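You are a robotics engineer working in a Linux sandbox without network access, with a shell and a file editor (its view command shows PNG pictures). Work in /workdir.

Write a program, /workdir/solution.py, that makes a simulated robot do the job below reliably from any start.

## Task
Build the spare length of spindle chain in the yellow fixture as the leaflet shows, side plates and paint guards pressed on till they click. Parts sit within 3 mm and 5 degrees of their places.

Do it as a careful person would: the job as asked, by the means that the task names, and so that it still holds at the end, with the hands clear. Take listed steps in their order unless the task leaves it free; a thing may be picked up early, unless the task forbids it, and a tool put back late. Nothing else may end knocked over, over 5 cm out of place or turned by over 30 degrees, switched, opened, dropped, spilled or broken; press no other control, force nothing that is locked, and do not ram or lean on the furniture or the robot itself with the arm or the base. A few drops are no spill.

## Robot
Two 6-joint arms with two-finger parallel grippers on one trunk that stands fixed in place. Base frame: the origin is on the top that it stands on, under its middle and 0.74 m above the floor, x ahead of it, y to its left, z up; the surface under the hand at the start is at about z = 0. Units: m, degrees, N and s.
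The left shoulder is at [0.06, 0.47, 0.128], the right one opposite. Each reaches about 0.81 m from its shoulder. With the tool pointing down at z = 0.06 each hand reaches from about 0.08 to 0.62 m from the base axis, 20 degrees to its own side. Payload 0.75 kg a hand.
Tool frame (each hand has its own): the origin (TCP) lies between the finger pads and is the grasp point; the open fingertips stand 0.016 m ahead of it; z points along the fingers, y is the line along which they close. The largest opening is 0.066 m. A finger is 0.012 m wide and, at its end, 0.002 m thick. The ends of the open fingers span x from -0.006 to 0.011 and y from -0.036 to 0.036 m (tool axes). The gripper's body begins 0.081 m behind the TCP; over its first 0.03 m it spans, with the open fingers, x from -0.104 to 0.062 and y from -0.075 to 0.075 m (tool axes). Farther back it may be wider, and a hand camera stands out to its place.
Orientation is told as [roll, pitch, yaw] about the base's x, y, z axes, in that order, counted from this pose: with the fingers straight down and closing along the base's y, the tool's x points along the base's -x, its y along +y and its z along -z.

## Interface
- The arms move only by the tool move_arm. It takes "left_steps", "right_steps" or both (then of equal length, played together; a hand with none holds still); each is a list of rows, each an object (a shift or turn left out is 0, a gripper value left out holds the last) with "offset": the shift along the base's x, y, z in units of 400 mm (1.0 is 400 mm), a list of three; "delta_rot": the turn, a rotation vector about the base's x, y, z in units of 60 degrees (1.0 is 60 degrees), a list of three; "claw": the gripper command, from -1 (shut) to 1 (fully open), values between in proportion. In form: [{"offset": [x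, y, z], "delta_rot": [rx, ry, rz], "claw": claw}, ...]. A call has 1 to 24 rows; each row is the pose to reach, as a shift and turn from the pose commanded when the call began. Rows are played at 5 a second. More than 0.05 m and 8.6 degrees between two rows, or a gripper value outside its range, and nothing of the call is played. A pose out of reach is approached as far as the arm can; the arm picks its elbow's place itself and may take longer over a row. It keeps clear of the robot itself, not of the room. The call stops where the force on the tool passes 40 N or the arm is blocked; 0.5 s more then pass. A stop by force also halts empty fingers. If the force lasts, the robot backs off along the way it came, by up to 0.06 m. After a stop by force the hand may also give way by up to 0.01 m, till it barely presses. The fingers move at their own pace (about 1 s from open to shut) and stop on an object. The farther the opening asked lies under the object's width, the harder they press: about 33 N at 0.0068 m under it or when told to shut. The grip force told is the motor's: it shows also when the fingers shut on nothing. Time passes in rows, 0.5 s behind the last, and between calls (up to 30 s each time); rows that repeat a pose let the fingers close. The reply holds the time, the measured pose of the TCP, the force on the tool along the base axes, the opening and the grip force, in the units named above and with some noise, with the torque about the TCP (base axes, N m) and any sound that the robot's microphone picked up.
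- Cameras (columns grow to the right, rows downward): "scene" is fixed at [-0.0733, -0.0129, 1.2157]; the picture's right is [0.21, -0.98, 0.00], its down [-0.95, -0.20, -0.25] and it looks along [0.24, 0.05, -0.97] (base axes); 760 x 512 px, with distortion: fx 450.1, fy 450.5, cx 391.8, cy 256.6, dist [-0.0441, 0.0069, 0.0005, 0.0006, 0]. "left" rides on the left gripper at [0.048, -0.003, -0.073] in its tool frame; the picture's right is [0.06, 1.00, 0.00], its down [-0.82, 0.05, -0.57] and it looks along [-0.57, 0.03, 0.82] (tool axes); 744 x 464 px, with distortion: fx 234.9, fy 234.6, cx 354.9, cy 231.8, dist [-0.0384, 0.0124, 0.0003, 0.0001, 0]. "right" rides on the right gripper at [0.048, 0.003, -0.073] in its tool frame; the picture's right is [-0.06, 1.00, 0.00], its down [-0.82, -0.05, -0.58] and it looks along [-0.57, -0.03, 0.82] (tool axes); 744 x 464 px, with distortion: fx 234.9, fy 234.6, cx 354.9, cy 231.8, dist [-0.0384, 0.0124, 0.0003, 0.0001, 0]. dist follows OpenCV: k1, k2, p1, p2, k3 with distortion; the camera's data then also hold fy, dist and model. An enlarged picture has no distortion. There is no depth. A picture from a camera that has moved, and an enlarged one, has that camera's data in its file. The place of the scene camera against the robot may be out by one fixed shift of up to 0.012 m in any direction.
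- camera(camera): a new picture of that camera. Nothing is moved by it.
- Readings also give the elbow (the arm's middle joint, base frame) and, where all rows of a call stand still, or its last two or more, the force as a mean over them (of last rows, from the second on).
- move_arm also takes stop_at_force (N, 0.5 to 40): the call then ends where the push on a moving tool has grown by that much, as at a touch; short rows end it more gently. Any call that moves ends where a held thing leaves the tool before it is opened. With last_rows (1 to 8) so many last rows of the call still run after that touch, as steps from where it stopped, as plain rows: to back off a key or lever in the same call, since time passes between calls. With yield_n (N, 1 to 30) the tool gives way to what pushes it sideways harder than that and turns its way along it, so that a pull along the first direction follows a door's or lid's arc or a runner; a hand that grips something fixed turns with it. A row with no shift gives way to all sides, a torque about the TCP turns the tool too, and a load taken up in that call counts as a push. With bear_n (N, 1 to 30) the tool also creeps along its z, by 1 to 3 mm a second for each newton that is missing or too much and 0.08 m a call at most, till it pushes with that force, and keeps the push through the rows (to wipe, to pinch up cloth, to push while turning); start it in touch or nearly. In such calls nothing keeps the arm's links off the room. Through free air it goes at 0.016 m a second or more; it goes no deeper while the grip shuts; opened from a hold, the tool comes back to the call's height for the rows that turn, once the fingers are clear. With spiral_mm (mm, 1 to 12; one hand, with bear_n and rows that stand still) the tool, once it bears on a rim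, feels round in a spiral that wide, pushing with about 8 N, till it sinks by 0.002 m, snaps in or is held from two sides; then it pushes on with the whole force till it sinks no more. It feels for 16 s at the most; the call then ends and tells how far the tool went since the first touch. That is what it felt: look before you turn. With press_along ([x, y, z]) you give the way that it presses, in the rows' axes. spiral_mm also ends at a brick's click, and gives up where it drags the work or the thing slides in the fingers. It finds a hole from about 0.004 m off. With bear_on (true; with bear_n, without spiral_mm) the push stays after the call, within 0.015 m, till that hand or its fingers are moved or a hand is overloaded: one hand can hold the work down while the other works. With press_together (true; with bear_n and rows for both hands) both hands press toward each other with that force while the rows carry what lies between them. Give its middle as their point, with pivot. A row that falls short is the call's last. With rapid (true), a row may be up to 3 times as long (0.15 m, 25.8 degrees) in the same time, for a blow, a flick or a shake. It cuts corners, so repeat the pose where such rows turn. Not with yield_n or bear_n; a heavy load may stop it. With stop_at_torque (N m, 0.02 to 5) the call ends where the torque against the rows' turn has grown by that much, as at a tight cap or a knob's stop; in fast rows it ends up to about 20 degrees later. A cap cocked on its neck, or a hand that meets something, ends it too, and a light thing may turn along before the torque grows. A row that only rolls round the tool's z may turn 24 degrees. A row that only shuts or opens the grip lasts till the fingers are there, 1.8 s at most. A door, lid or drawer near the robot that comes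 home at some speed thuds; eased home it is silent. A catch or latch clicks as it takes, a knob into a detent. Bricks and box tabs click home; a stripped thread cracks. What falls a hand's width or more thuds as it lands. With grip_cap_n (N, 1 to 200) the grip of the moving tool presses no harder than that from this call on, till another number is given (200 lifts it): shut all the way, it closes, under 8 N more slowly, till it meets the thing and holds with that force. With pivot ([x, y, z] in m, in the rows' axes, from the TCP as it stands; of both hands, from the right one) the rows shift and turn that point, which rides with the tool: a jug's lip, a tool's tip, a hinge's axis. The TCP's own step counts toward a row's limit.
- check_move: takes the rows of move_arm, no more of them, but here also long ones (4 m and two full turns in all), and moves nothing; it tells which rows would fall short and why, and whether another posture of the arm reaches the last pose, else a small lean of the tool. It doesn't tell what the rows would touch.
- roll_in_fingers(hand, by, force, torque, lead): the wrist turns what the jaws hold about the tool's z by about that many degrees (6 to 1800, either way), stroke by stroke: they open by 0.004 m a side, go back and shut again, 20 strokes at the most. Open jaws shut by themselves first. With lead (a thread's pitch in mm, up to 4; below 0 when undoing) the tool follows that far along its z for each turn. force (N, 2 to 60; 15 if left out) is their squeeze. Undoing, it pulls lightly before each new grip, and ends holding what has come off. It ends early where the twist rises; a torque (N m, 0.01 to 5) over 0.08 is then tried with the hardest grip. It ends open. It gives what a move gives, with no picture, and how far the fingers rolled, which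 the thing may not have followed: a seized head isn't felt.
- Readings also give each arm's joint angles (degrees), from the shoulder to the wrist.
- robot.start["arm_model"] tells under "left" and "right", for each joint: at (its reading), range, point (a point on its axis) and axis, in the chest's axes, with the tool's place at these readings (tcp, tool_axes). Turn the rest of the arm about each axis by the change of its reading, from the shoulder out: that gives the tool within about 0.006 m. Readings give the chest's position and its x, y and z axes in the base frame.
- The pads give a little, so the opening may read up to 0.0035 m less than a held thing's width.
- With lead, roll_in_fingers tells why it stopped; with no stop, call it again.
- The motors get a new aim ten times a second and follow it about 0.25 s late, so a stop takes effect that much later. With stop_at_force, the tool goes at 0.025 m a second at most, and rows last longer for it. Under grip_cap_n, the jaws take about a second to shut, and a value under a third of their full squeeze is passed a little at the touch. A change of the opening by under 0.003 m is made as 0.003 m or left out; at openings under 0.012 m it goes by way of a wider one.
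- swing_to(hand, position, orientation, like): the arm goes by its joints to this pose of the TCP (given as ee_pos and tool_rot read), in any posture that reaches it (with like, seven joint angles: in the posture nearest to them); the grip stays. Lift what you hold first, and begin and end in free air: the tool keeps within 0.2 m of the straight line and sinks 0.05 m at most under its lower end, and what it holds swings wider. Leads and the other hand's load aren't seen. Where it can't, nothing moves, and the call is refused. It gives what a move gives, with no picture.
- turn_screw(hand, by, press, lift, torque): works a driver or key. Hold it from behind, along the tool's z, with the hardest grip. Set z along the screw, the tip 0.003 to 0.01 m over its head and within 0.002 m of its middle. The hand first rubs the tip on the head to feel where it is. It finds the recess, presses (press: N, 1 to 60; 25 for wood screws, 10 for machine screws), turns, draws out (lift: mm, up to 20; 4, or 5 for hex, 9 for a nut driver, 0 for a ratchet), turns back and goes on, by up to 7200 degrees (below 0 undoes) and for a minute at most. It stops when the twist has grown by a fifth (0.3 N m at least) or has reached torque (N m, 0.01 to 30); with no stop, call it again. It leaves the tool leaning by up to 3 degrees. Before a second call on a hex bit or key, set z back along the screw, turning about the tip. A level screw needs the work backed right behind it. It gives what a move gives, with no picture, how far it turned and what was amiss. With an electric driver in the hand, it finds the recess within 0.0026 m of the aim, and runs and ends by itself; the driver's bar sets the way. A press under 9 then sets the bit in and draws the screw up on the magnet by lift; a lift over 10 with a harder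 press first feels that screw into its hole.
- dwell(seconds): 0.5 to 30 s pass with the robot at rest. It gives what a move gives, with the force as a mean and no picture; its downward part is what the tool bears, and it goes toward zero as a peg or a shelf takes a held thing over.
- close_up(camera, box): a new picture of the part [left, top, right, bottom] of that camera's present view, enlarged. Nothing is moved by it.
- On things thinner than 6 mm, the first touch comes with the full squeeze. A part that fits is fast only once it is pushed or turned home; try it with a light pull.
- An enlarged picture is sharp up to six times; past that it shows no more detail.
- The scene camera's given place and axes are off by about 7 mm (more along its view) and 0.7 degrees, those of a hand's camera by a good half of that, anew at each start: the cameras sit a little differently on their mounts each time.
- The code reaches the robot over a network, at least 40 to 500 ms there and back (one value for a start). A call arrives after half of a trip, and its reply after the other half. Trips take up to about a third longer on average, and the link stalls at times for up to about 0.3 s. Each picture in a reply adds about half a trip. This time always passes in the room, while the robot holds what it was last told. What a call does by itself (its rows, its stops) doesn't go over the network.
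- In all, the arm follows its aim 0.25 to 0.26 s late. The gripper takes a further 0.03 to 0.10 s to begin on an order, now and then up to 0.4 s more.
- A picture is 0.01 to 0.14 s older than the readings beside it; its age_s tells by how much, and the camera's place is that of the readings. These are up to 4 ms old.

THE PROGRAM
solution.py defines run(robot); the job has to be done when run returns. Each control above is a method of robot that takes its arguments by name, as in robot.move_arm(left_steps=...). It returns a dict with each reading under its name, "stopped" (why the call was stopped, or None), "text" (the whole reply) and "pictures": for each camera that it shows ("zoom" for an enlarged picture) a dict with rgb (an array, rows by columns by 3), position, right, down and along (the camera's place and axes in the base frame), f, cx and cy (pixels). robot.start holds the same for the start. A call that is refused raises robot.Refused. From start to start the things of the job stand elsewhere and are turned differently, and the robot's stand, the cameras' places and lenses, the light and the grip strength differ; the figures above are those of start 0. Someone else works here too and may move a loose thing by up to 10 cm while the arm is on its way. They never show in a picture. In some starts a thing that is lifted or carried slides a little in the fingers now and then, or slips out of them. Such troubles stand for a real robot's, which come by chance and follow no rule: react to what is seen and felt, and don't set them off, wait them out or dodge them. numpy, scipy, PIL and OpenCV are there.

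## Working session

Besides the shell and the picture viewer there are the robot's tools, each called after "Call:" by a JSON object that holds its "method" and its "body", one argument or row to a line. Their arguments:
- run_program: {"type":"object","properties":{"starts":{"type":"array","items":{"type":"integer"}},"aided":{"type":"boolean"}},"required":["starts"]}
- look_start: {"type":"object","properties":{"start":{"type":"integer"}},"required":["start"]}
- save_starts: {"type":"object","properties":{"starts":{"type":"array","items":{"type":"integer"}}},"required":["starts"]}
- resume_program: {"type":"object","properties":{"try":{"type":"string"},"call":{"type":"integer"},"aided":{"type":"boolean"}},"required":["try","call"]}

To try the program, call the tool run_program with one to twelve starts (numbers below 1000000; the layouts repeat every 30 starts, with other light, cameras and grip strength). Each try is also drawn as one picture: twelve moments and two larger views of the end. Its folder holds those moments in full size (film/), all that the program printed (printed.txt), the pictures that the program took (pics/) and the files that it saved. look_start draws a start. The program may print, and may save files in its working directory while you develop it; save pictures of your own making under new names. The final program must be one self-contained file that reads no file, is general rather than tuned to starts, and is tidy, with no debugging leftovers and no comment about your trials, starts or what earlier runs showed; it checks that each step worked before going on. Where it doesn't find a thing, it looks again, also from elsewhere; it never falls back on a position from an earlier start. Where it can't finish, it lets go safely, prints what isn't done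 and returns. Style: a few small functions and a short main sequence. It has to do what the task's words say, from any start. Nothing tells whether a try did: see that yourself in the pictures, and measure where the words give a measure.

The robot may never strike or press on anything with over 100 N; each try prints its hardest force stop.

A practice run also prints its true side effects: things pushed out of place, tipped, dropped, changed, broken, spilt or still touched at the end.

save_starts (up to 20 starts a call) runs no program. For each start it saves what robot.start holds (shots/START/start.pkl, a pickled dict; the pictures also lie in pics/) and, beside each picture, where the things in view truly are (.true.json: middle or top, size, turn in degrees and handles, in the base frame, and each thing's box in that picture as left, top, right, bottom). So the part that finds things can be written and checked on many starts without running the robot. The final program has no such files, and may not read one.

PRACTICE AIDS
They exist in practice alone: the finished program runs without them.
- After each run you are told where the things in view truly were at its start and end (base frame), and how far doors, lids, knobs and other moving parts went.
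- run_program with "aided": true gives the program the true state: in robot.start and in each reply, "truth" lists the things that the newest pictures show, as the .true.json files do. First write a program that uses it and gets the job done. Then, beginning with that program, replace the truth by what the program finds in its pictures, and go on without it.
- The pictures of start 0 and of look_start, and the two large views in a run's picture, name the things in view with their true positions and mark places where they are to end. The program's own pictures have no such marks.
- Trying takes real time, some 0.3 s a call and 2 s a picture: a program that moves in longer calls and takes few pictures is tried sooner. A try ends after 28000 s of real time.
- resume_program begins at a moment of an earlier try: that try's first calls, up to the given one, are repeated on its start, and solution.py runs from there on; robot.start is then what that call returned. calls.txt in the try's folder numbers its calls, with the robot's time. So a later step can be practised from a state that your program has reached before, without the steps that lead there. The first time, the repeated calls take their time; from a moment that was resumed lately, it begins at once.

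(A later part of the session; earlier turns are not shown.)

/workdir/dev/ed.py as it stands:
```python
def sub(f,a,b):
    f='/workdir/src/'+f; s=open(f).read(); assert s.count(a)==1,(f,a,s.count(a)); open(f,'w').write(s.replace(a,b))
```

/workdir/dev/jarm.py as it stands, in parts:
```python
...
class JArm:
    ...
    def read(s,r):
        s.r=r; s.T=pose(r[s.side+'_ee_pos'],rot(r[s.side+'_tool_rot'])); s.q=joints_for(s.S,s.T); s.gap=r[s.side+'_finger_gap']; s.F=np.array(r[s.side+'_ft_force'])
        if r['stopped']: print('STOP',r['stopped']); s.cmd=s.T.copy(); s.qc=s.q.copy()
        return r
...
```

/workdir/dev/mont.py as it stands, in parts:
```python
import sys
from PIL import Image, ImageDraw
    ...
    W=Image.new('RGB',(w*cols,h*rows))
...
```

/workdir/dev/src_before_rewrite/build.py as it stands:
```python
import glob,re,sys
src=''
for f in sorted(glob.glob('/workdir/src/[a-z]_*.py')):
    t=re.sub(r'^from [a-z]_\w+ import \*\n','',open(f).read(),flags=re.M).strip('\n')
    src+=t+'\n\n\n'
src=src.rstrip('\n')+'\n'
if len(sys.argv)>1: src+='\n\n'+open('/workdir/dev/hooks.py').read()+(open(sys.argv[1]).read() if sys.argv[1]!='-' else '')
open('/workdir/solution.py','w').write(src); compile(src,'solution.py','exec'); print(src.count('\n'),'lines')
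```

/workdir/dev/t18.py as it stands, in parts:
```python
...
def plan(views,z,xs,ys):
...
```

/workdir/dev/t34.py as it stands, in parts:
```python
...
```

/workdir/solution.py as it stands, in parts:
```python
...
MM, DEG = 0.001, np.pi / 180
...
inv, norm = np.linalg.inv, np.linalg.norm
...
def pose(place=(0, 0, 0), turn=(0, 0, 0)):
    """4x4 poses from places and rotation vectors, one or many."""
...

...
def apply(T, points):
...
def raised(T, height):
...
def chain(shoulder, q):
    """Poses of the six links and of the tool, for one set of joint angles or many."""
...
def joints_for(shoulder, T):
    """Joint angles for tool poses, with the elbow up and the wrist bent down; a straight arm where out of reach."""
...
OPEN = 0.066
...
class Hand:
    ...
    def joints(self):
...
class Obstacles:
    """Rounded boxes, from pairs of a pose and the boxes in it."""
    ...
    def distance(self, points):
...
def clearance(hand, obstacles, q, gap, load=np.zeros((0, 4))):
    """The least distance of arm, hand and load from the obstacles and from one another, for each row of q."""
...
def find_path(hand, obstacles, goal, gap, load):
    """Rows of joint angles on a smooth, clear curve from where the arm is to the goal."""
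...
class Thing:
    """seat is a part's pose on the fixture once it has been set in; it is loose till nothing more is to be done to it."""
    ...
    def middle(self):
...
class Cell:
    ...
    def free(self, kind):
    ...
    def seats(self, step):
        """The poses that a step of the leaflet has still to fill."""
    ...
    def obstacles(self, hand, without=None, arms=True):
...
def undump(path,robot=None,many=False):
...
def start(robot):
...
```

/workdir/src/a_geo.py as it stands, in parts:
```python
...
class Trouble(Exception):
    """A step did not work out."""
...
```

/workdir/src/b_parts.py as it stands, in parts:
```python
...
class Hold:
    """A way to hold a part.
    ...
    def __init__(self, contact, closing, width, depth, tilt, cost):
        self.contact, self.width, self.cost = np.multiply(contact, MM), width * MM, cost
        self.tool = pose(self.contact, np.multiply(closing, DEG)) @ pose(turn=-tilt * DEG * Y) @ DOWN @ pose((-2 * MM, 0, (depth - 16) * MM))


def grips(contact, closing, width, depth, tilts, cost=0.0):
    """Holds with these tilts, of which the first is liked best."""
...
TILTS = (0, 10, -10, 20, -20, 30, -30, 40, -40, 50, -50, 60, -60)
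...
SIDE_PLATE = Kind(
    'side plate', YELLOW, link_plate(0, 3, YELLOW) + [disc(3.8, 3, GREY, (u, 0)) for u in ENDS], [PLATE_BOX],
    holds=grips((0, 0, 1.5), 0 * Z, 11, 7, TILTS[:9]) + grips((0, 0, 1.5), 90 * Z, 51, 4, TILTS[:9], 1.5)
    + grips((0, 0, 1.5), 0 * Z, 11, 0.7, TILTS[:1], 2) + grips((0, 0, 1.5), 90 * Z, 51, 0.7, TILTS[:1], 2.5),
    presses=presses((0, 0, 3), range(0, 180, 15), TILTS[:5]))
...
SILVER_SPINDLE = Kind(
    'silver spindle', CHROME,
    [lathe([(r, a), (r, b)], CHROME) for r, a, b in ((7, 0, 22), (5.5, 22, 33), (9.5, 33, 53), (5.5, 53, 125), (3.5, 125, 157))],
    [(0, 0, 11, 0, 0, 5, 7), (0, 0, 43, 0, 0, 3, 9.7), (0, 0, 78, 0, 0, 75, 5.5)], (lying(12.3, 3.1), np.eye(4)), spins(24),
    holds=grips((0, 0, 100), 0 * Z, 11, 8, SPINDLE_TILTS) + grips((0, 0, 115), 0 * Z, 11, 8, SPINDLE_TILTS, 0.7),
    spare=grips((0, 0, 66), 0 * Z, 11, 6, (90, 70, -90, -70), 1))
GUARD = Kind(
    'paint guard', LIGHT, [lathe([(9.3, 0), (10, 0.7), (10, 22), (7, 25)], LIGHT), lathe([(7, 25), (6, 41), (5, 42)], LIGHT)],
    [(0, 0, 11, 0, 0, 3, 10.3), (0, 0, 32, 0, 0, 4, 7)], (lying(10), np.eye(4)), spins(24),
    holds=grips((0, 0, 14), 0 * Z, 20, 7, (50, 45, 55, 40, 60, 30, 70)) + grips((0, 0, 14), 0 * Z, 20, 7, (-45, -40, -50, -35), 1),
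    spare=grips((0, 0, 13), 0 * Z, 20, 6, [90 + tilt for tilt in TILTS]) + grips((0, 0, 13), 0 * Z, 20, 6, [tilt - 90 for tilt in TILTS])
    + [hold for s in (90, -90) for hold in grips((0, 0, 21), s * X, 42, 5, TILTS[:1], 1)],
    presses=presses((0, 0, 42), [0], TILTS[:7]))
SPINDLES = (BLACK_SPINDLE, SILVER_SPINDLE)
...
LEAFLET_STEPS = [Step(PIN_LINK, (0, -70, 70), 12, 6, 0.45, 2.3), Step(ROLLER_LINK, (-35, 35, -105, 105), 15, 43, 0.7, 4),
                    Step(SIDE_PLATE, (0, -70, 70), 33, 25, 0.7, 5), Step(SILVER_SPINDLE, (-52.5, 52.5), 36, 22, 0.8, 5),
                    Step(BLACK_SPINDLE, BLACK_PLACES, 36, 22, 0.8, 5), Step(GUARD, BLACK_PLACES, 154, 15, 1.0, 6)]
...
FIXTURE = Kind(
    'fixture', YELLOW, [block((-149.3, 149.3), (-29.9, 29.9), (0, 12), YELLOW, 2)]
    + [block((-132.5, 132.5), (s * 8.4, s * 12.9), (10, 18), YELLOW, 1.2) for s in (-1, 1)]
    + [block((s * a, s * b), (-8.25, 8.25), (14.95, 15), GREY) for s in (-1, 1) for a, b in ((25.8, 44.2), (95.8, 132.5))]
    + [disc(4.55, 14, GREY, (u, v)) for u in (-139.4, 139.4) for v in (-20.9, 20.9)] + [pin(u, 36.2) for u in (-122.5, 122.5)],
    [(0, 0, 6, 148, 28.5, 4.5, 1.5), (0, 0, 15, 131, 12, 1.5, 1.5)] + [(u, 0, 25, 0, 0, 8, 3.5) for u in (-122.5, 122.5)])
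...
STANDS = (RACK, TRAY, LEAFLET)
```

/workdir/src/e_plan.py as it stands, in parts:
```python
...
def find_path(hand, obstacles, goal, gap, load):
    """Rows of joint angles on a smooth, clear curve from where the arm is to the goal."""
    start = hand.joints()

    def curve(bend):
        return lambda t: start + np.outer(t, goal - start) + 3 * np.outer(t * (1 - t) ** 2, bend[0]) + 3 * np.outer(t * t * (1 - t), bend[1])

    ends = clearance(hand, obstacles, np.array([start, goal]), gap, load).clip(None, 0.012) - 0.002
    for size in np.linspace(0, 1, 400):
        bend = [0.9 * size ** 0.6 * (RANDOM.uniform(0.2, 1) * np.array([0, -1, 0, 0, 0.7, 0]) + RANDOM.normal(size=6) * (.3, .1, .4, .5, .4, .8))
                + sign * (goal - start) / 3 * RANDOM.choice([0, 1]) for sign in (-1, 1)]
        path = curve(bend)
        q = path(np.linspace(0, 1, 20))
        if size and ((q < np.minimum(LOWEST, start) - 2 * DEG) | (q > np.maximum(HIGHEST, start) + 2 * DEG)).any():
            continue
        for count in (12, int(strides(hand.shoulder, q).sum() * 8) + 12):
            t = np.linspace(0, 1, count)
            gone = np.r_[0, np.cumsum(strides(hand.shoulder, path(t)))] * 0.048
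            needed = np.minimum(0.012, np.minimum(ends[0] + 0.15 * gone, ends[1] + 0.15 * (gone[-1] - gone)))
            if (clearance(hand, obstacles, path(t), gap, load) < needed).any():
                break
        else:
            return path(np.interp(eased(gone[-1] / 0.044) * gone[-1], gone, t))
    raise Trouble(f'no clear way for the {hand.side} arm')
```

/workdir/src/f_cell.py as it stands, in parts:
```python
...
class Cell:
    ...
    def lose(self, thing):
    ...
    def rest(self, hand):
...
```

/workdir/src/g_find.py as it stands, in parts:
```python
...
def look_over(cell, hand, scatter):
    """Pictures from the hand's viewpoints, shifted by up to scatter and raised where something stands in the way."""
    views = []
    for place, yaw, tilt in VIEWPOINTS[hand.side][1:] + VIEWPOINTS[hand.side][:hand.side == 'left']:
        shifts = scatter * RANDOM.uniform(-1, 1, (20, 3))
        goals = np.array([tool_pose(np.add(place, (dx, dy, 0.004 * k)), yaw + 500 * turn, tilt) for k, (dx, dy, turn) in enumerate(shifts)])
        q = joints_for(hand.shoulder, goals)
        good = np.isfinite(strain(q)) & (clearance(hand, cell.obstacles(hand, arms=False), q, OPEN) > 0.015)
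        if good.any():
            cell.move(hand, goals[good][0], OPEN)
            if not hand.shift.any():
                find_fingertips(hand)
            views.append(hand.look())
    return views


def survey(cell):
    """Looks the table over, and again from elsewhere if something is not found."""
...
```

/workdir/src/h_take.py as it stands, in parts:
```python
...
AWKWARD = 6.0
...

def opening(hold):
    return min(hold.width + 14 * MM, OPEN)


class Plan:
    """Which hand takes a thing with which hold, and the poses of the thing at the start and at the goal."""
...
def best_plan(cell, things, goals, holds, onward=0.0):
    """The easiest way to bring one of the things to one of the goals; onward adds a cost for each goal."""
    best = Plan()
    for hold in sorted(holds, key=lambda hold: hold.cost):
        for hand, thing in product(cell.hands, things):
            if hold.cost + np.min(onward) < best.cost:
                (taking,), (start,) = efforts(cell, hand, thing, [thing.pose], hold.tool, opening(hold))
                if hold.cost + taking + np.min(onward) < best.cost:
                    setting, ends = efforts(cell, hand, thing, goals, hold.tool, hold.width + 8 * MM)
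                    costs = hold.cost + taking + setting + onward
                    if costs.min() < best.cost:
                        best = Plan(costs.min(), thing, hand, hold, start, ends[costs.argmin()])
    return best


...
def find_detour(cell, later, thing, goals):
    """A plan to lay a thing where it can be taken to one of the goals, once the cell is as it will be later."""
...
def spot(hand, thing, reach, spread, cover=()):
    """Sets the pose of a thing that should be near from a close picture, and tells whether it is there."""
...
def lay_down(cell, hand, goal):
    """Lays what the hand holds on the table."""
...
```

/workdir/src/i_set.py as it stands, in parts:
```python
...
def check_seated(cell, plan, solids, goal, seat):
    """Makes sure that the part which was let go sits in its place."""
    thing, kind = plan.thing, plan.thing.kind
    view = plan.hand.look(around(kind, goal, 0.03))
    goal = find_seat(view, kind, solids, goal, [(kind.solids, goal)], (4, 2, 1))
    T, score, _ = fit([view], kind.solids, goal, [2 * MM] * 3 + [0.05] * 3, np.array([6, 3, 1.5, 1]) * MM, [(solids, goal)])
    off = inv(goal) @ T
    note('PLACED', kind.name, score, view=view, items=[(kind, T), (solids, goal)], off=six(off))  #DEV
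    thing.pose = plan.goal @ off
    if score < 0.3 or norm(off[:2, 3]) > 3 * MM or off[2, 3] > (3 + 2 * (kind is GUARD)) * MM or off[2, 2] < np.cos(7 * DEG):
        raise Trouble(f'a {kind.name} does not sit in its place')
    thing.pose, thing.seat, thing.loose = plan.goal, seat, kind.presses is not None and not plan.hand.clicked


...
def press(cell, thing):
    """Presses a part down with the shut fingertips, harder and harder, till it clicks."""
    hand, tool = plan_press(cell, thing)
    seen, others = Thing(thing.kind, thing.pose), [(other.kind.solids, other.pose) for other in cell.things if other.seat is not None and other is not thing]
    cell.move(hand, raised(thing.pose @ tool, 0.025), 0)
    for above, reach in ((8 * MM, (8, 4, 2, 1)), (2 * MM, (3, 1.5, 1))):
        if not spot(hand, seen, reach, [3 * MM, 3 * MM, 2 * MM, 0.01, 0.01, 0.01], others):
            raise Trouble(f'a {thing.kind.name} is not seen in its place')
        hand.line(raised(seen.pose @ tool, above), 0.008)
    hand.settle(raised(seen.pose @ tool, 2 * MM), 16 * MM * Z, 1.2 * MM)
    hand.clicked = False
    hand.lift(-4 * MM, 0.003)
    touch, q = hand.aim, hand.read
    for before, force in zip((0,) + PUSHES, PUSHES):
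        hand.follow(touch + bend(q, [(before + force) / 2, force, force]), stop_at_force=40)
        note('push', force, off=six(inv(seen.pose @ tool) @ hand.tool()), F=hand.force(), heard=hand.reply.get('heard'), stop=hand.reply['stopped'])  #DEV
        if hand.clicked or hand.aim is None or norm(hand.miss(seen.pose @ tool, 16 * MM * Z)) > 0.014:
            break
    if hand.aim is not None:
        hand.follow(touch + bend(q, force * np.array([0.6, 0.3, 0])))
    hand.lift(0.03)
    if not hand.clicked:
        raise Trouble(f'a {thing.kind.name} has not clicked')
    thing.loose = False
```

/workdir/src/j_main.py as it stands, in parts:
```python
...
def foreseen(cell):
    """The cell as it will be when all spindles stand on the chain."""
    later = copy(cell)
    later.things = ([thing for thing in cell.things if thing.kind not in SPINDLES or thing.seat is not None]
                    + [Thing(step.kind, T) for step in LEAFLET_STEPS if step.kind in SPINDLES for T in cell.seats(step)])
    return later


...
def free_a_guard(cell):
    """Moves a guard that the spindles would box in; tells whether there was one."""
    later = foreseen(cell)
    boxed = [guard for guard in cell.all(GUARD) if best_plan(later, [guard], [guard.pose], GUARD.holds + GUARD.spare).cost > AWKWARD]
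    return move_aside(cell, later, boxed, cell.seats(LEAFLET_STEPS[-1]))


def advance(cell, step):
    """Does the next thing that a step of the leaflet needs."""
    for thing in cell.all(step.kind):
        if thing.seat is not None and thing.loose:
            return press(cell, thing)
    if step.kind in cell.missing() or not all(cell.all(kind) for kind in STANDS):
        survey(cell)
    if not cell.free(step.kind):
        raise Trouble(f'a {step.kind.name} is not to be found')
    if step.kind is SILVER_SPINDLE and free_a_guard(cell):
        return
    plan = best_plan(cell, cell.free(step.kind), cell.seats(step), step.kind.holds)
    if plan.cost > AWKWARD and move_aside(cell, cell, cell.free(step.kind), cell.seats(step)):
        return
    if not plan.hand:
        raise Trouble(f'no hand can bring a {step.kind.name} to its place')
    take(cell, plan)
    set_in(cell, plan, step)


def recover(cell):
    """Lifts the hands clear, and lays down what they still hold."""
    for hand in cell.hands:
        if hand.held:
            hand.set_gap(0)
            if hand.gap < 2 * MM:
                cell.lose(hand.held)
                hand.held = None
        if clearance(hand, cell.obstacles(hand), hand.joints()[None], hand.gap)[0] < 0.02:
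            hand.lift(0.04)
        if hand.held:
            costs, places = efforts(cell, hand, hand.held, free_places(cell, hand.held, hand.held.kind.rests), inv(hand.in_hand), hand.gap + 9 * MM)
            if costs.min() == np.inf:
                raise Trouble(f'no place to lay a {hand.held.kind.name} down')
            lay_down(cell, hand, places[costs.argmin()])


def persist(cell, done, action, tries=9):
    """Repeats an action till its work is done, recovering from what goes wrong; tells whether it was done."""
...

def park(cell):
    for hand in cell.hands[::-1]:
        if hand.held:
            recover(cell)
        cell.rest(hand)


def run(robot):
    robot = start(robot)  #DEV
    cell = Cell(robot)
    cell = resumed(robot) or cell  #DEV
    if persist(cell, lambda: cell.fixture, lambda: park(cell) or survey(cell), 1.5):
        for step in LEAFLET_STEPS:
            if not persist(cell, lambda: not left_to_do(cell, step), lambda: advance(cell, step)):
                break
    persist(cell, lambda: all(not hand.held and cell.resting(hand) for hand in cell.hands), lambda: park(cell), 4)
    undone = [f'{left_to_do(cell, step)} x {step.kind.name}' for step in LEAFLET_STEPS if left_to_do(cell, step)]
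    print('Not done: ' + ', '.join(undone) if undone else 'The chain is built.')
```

```bash
cd /workdir && python3 - <<'E'
import sys; sys.path.insert(0,'dev')
from ed import sub
sub('b_parts.py','''    spare=grips((0, 0, 13), 0 * Z, 20, 6, [90 + tilt for tilt in TILTS]) + grips((0, 0, 13), 0 * Z, 20, 6, [tilt - 90 for tilt in TILTS])
    + [hold for s in (90, -90) for hold in grips((0, 0, 21), s * X, 42, 5, TILTS[:1], 1)],
''','''    spare=[hold for z, width, cost in ((13, 20, 0), (4, 20, 0.6), (33, 13, 0.9)) for side in (90, -90)
           for hold in grips((0, 0, z), 0 * Z, width, 5, np.add(TILTS, side), cost)]
    + grips((0, 0, 21), 90 * X, 42, 4, TILTS[:1], 1) + grips((0, 0, 21), -90 * X, 42, 4, TILTS[:1], 1),
''')
sub('b_parts.py','''        self.tool = pose(self.contact''','''        self.opening = self.width + 9 * MM
        self.tool = pose(self.contact''')
s=open('src/h_take.py').read()
s=s.replace('''def opening(hold):
    return min(hold.width + 14 * MM, OPEN)


''','').replace('opening(hold)','hold.opening').replace('hold.width + 8 * MM','hold.opening')
open('src/h_take.py','w').write(s)
sub('j_main.py','''    """The cell as it will be when all spindles stand on the chain."""
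    later = copy(cell)
    later.things = ([thing for thing in cell.things if thing.kind not in SPINDLES or thing.seat is not None]
                    + [Thing(step.kind, T) for step in LEAFLET_STEPS if step.kind in SPINDLES for T in cell.seats(step)])
''','''    """The cell as it will be when only the guards are left."""
    later = copy(cell)
    later.things = ([thing for thing in cell.things if thing.kind in (FIXTURE, GUARD, *STANDS) or thing.seat is not None]
                    + [Thing(step.kind, T) for step in LEAFLET_STEPS[:-1] for T in cell.seats(step)])
''')
sub('j_main.py','"""Moves a guard that the spindles would box in;','"""Moves a guard that the chain would box in;')
sub('j_main.py','if step.kind is SILVER_SPINDLE and free_a_guard(cell):','if step.kind is not GUARD and free_a_guard(cell):')
sub('i_set.py','''    if score < 0.3 or norm(off[:2, 3]) > 3 * MM or off[2, 3] > (3 + 2 * (kind is GUARD)) * MM or off[2, 2] < np.cos(7 * DEG):
''','''    amiss = norm(off[:2, 3]) > 3 * MM or off[2, 3] > (3 + 2 * (kind is GUARD)) * MM or off[2, 2] < np.cos(7 * DEG)
    if (score < 0.2 or amiss) and not plan.hand.clicked:
''')
E
cat > dev/t38.py <<'E'
import sys; sys.path[:0]=['/workdir','/workdir/dev']
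from u import *
import solution as M
from solution import *
R=np.random.default_rng(1); bad=0; res=[]
for n in (0,12):
    old,_=undump(f'/workdir/dev/sv{n}.pkl'); cell=old; cell.things=[cell.fixture]+[t for t in old.things if t.kind in STANDS+SPINDLES+(SIDE_PLATE,)]
    cell.things=[cell.fixture]+[Thing(t.kind,t.pose) for t in cell.things[1:]]; F=Obstacles([(cell.fixture.pose,FIXTURE.boxes)]); base=list(cell.things)
    for k in range(40):
        side=R.choice([-1,1]); u=R.uniform(-.14,.14); yaw=R.choice([R.uniform(-np.pi,np.pi),R.normal(0,.3)+np.pi/2*R.choice([-1,1])])
        for v in np.arange(.09,0,-.0005):
            T=cell.fixture.pose@pose((u,side*v,0),yaw*Z)@GUARD.rests[0]
            if F.distance(apply(T,GUARD.points)).min()<.001: break
        g=Thing(GUARD,T); cell.things=base+[g]; later=foreseen(cell); t=time.time()
        a=best_plan(cell,[g],[T],GUARD.holds+GUARD.spare).cost; b=best_plan(later,[g],[T],GUARD.holds+GUARD.spare).cost
        d=find_detour(cell,later,g,cell.seats(LEAFLET_STEPS[-1])).cost if b>AWKWARD else 0
        res.append((a,b,d,time.time()-t))
        if d==np.inf: print(n,g.middle()*1000,'axis in fixture',(inv(cell.fixture.pose)@T)[:3,2],'side',side,a,b)
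res=np.array(res); print('boxed',(res[:,1]>AWKWARD).sum(),'of',len(res),'no way',np.isinf(res[:,2]).sum(),'detour costs',np.sort(res[res[:,2]>0,2]),'time',res[:,3].max())
E
python3 src/build.py -; python3 dev/t38.py
```

```text
1491 lines
0 [217.81 159.94  10.  ] axis in fixture [ 0.97 -0.24  0.  ] side 1 inf inf
0 [300.27 141.07  10.  ] axis in fixture [-0.97  0.24  0.  ] side -1 inf inf
0 [215.59  36.92  10.  ] axis in fixture [ 0.98 -0.21  0.  ] side 1 inf inf
0 [296.78 -17.11  10.  ] axis in fixture [-0.97  0.25  0.  ] side -1 inf inf
0 [213.59   3.39  10.  ] axis in fixture [ 0.96 -0.27  0.  ] side 1 inf inf
12 [212.16 -35.81  10.  ] axis in fixture [ 0.97 -0.26  0.  ] side 1 inf inf
12 [295.77 -39.69  10.  ] axis in fixture [0.97 0.26 0.  ] side -1 inf inf
boxed 8 of 80 no way 7 detour costs [5.91  inf  inf  inf  inf  inf  inf  inf] time 0.85443115234375
```

```bash
cd /workdir && python3 - <<'E'
import sys; sys.path.insert(0,'dev')
from ed import sub
sub('b_parts.py','''    + grips((0, 0, 21), 90 * X, 42, 4, TILTS[:1], 1) + grips((0, 0, 21), -90 * X, 42, 4, TILTS[:1], 1),
''','''    + [Hold((x, 0, 21), side * X, 42, 3, 0, 1 + abs(x) / 4) for x in (0, 4, -4) for side in (90, -90)],
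''')
E
python3 src/build.py -; python3 dev/t38.py
```

```text
1491 lines
boxed 0 of 80 no way 0 detour costs [] time 0.36948633193969727
```

```bash
cd /workdir && (python3 dev/mock.py 12 > /tmp/a.txt 2>&1 & python3 dev/mock.py 9 0.004 0.03 > /tmp/b.txt 2>&1; wait; tail -n 14 /tmp/a.txt /tmp/b.txt | cut -c1-200; grep -hE "TAKE paint|TROUBLE|RETRY" /tmp/mock_start12/notes.txt /tmp/mock_start9/notes.txt | cut -c1-150 | head -50)
```

```text
==> /tmp/a.txt <==
The chain is built.
mock 12 seated 20 snapped 7 sim 853s real 136s

==> /tmp/b.txt <==
Trying again: no clear way for the left arm
Trying again: no clear way for the left arm
Trying again: no clear way for the left arm
The chain is built.
mock 9 seated 20 snapped 7 sim 829s real 126s
367 552s TAKE paint guard right 26 3.45 [311.6 -292.9 10.0] [144.6 -126.2 10.0]
380 572s TAKE paint guard right 0 1.88 [123.8 -123.6 10.0] [254.1 -92.7 154.0]
411 619s TAKE paint guard left 89 3.81 [108.7 -4.0 10.0] [291.8 281.2 10.0]
426 649s TAKE paint guard left 0 1.88 [307.6 295.0 10.0] [254.5 82.3 154.0]
457 695s TAKE paint guard right 90 4.13 [545.6 -130.0 10.0] [117.9 -110.2 10.0]
472 726s TAKE paint guard right 2 2.12 [136.5 -120.0 10.0] [254.3 -22.7 154.0]
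503 772s TAKE paint guard left 92 6.11 [208.0 -61.0 10.1] [390.5 351.4 10.0]
519 804s TAKE paint guard left 0 2.48 [389.9 330.4 10.0] [254.3 12.3 154.0]
65 105s TROUBLE no clear way for the left arm
66 107s TROUBLE no clear way for the left arm
66 107s TROUBLE no clear way for the left arm
375 577s TAKE paint guard left 0 2.02 [135.1 -85.0 10.1] [254.5 176.4 154.0]
406 625s TAKE paint guard right 7 2.81 [199.3 -26.8 10.1] [253.7 1.4 154.0]
439 680s TAKE paint guard left 11 3.28 [161.6 131.5 10.0] [372.0 263.4 10.0]
452 701s TAKE paint guard left 2 2.09 [381.5 282.2 10.0] [254.2 106.4 154.0]
483 747s TAKE paint guard left 26 4.06 [63.8 66.0 10.0] [433.8 382.7 10.0]
496 769s TAKE paint guard left 0 2.51 [423.1 364.7 10.0] [254.0 71.4 154.0]
```

```bash
cd /workdir && grep -B3 -A3 "TROUBLE" /tmp/mock_start9/notes.txt | cut -c1-160 | head -20; cat > dev/t39.py <<'E'
import sys; sys.path[:0]=['/workdir','/workdir/dev']
from u import *
import solution as M
from solution import *
cell=undump('/tmp/mock_start9/cell66.pkl'); step=LEAFLET_STEPS[0]
p=best_plan(cell,cell.free(step.kind),cell.seats(step),step.kind.holds); h=p.hand
goal=joints_for(h.shoulder,raised(p.start@p.hold.tool,.045)); ob=cell.obstacles(h)
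print(h.joints()/DEG,goal/DEG,p.thing.middle(),clearance(h,ob,np.linspace(h.joints(),goal,12),p.hold.opening)*1000)
for k in range(5):
    t=time.time()
    try: print(len(find_path(h,ob,goal,p.hold.opening,np.zeros((0,4)))),time.time()-t)
    except Trouble as e: print(e,time.time()-t)
E
python3 dev/t39.py
```

```text
65 105s   seat 0.91
65 105s PLACED pin link 0.89 off=[-0.0 0.0 -0.1 -0.0 -0.0 0.0]
65 105s TAKE pin link left 6 2.21 [67.4 294.2 22.9] [253.8 18.9 12.0]
65 105s TROUBLE no clear way for the left arm
66 107s TAKE pin link left 6 2.21 [67.4 294.2 22.9] [253.8 18.9 12.0]
66 107s TROUBLE no clear way for the left arm
66 107s TAKE pin link left 6 2.21 [67.4 294.2 22.9] [253.8 18.9 12.0]
66 107s TROUBLE no clear way for the left arm
66 107s TAKE pin link left 6 2.21 [67.4 294.2 22.9] [253.8 18.9 12.0]
69 114s spot pin link 0.85 step=[-0.1 -0.1 -0.0 -0.1 -0.0 0.5]
71 116s spot pin link 0.84 step=[-0.0 0.0 0.1 -0.0 -0.0 -0.0]
[-57.65   3.91  14.28  -0.34  70.79 -57.38] [-113.01  -10.61   50.2    21.52   73.81   34.42] [0.07 0.29 0.02] [51.13 50.95 50.77 50.59 50.41 48.02 41.02 34.15 23.08 20.06 14.08 11.14]
no clear way for the left arm 0.5487120151519775
no clear way for the left arm 0.5719814300537109
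24 0.20439791679382324
no clear way for the left arm 0.5591604709625244
25 0.3537149429321289
```

```bash
cd /workdir && python3 - <<'E'
import sys; sys.path.insert(0,'dev')
from ed import sub
sub('e_plan.py','''gap, load).clip(None, 0.012) - 0.002
    for size in np.linspace(0, 1, 400):
''','''gap, load) - 0.002
    for margin, size in product((0.012, 0.008, 0.004), np.linspace(0, 1, 300)):
''')
sub('e_plan.py','''np.minimum(0.012, np.minimum(ends[0] + 0.15 * gone, ends[1] + 0.15 * (gone[-1] - gone)))''','''margin * np.minimum(1, np.minimum(ends[0] / margin + 12 * gone, ends[1] / margin + 12 * (gone[-1] - gone)))''')
sub('j_main.py','''            lay_down(cell, hand, places[costs.argmin()])
''','''            lay_down(cell, hand, places[costs.argmin()])
    for hand in cell.hands[::-1]:
        cell.rest(hand)
''')
sub('j_main.py','"""Lifts the hands clear, and lays down what they still hold."""','"""Lifts the hands clear, lays down what they still hold and takes them to their rests."""')
s=open('src/j_main.py').read()
a,b=s.index('def park'),s.index('def run')
s=s[:a]+s[b:]
s=s.replace("lambda: park(cell) or survey(cell), 1.5)","lambda: survey(cell), 1.5)").replace("lambda: park(cell), 4)","lambda: recover(cell), 4)")
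open('src/j_main.py','w').write(s)
sub('g_find.py','''    views = []
    for again in''','''    views = []
    cell.rest(cell.hands[1])
    for again in''')
sub('g_find.py','''    cell.rest(cell.hands[1])
''','')
E
python3 src/build.py -; python3 dev/t39.py | tail -5; sed -n '/^def recover/,$p' src/j_main.py; (python3 dev/mock.py 7 0.02 0.1 > /tmp/a.txt 2>&1 & python3 dev/mock.py 10 0.02 0.1 > /tmp/b.txt 2>&1; wait; tail -n 24 /tmp/a.txt /tmp/b.txt | cut -c1-200)
```

```text
1486 lines
24 0.405775785446167
24 0.41988205909729004
24 0.4187321662902832
24 0.42894744873046875
27 0.3467276096343994
def recover(cell):
    """Lifts the hands clear, lays down what they still hold and takes them to their rests."""
    for hand in cell.hands:
        if hand.held:
            hand.set_gap(0)
            if hand.gap < 2 * MM:
                cell.lose(hand.held)
                hand.held = None
        if clearance(hand, cell.obstacles(hand), hand.joints()[None], hand.gap)[0] < 0.02:
            hand.lift(0.04)
        if hand.held:
            costs, places = efforts(cell, hand, hand.held, free_places(cell, hand.held, hand.held.kind.rests), inv(hand.in_hand), hand.gap + 9 * MM)
            if costs.min() == np.inf:
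                raise Trouble(f'no place to lay a {hand.held.kind.name} down')
            lay_down(cell, hand, places[costs.argmin()])
    for hand in cell.hands[::-1]:
        cell.rest(hand)


def persist(cell, done, action, tries=9):
    """Repeats an action till its work is done, recovering from what goes wrong; tells whether it was done."""
    failed = False
    while tries > 0 and not done():
        dump(cell, 'cell%d.pkl' % cell.hands[0].robot.n)  #DEV
        try:
            if failed:
                recover(cell)
            failed = False
            action()
        except (Trouble, cell.hands[0].robot.Refused) as trouble:
            print('Trying again:', trouble)
            note('TROUBLE', trouble)  #DEV
            failed = True
        tries -= 1 if failed else 0.15
    return done()


def left_to_do(cell, step):
    return len(step.places) - sum(not thing.loose for thing in cell.all(step.kind))


def run(robot):
    robot = start(robot)  #DEV
    cell = Cell(robot)
    cell = resumed(robot) or cell  #DEV
    if persist(cell, lambda: cell.fixture, lambda: survey(cell), 1.5):
        for step in LEAFLET_STEPS:
            if not persist(cell, lambda: not left_to_do(cell, step), lambda: advance(cell, step)):
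                break
    persist(cell, lambda: all(not hand.held and cell.resting(hand) for hand in cell.hands), lambda: recover(cell), 4)
    undone = [f'{left_to_do(cell, step)} x {step.kind.name}' for step in LEAFLET_STEPS if left_to_do(cell, step)]
    print('Not done: ' + ', '.join(undone) if undone else 'The chain is built.')
==> /tmp/a.txt <==
MOCK drop pin link
Trying again: the left arm stopped: the held thing left the tool
MOCK moved paint guard
MOCK moved paint guard
MOCK moved paint guard
Trying again: a paint guard is not where it was
MOCK moved paint guard
MOCK moved paint guard
Trying again: a paint guard is not where it was
MOCK moved paint guard
MOCK moved paint guard
Trying again: a paint guard is not where it was
MOCK moved paint guard
MOCK moved paint guard
Trying again: a paint guard is not where it was
Trying again: a paint guard does not sit in its place
Trying again: the fingers missed a paint guard
Trying again: a paint guard is not where it was
MOCK moved paint guard
Trying again: the fingers missed a paint guard
MOCK moved paint guard
Trying again: the fingers missed a paint guard
Not done: 2 x paint guard
mock 7 seated 19 snapped 5 sim 1190s real 251s

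==> /tmp/b.txt <==
MOCK moved paint guard
MOCK moved paint guard
Trying again: a silver spindle is not to be found
MOCK moved paint guard
Trying again: a paint guard is not where it was
MOCK moved paint guard
MOCK moved paint guard
Trying again: a paint guard is not where it was
Trying again: a paint guard does not sit in its place
Trying again: a paint guard is not where it was
MOCK moved paint guard
MOCK moved paint guard
Trying again: a paint guard is not where it was
MOCK moved paint guard
MOCK moved paint guard
MOCK moved paint guard
Trying again: a paint guard is not where it was
Trying again: a paint guard is not where it was
MOCK moved paint guard
Trying again: a paint guard is not where it was
MOCK moved paint guard
Trying again: a paint guard is not where it was
Not done: 2 x paint guard
mock 10 seated 19 snapped 5 sim 1269s real 290s
```

```bash
cd /workdir && python3 src/build.py - && grep -h -B3 "does not sit" /tmp/mock_start7/notes.txt /tmp/mock_start10/notes.txt | cut -c1-170; grep -h "PLACED paint" /tmp/mock_start{7,10,9,12}/notes.txt | cut -c1-120; n=$(grep -B1 "does not sit" /tmp/mock_start7/notes.txt | head -1 | cut -d' ' -f1); m=$(grep -B1 "does not sit" /tmp/mock_start10/notes.txt | head -1 | cut -d' ' -f1); rm -f pics/m.png; python3 dev/mont.py 2 600 /tmp/mock_start7/o0$n.jpg /tmp/mock_start10/o0$m.jpg
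```

```text
1486 lines
611 1000s   tip 0.00 [0.0 0.0 -0.0 0.0 -0.0 0.0]
611 1000s   seat 0.81
611 1000s PLACED paint guard 0.13 off=[-0.9 0.5 0.5 9.2 -1.8 -0.4]
611 1000s TROUBLE a paint guard does not sit in its place
--
582 947s   tip 0.00 [-0.0 -0.0 0.0 0.0 -0.0 -0.0]
582 947s   seat 0.86
582 947s PLACED paint guard 0.00 off=[-0.0 -0.0 0.0 0.0 -0.0 -0.0]
582 947s TROUBLE a paint guard does not sit in its place
480 770s PLACED paint guard 0.82 off=[-0.2 -0.1 0.1 -0.0 -0.1 -0.2]
553 895s PLACED paint guard 0.83 off=[-0.4 0.0 0.2 0.0 -0.1 0.1]
611 1000s PLACED paint guard 0.13 off=[-0.9 0.5 0.5 9.2 -1.8 -0.4]
467 743s PLACED paint guard 0.83 off=[-0.4 0.0 0.1 0.0 0.0 0.2]
498 793s PLACED paint guard 0.82 off=[-0.2 -0.0 0.1 -0.0 -0.0 -0.1]
582 947s PLACED paint guard 0.00 off=[-0.0 -0.0 0.0 0.0 -0.0 -0.0]
395 609s PLACED paint guard 0.83 off=[-0.3 0.0 0.1 -0.0 -0.2 0.0]
426 658s PLACED paint guard 0.70 off=[0.2 -0.1 0.3 -0.1 -0.1 -0.1]
470 725s PLACED paint guard 0.44 off=[-0.3 0.0 0.1 0.0 -0.1 -0.0]
516 801s PLACED paint guard 0.62 off=[-0.4 -0.0 0.1 -0.0 -0.0 -0.0]
399 600s PLACED paint guard 0.83 off=[-0.4 0.0 0.2 -0.1 -0.4 -0.1]
445 677s PLACED paint guard 0.76 off=[-0.3 0.0 0.1 -0.0 -0.1 -0.0]
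491 754s PLACED paint guard 0.43 off=[-0.3 0.0 0.1 0.0 -0.1 0.1]
538 832s PLACED paint guard 0.56 off=[-0.0 -2.1 0.2 0.0 0.1 0.3]
```

View /workdir/pics/m.png

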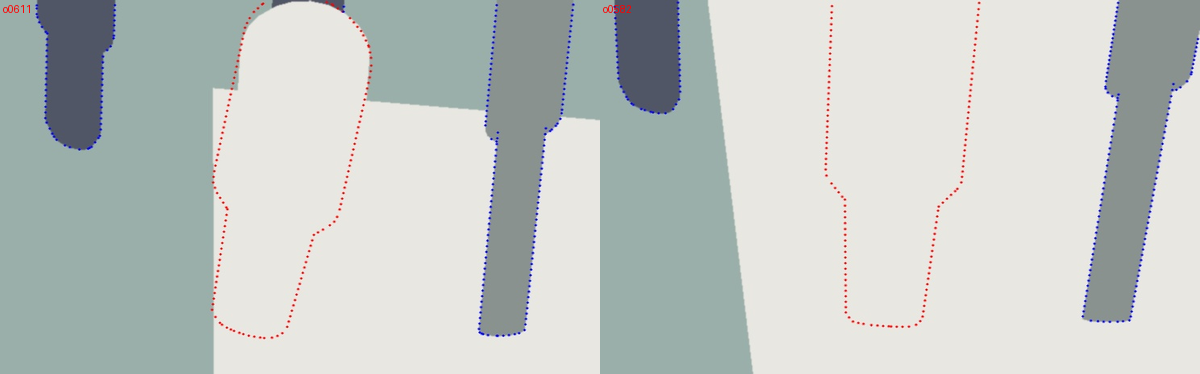

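```bash
cd /workdir && python3 - <<'E'
import sys; sys.path.insert(0,'dev')
from ed import sub
sub('i_set.py','''    if (score < 0.2 or amiss) and not plan.hand.clicked:
''','''    if not plan.hand.clicked and (amiss if score > 0.3 else kind is not GUARD):
''')
sub('i_set.py','''        if not spot(hand, seen, reach, [3 * MM, 3 * MM, 2 * MM, 0.01, 0.01, 0.01], others):
            raise Trouble(f'a {thing.kind.name} is not seen in its place')
''','''        if not spot(hand, seen, reach, [3 * MM, 3 * MM, 2 * MM, 0.01, 0.01, 0.01], others) and above > 5 * MM:
            cell.lose(thing)
            raise Trouble(f'a {thing.kind.name} is not seen in its place')
''')
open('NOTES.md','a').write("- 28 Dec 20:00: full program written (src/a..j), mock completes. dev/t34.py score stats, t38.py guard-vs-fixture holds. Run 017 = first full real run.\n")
E
python3 src/build.py - && python3 dev/mock.py 1 2>&1 | tail -3
```

```text
1487 lines
The chain is built.
mock 1 seated 20 snapped 7 sim 840s real 88s
```

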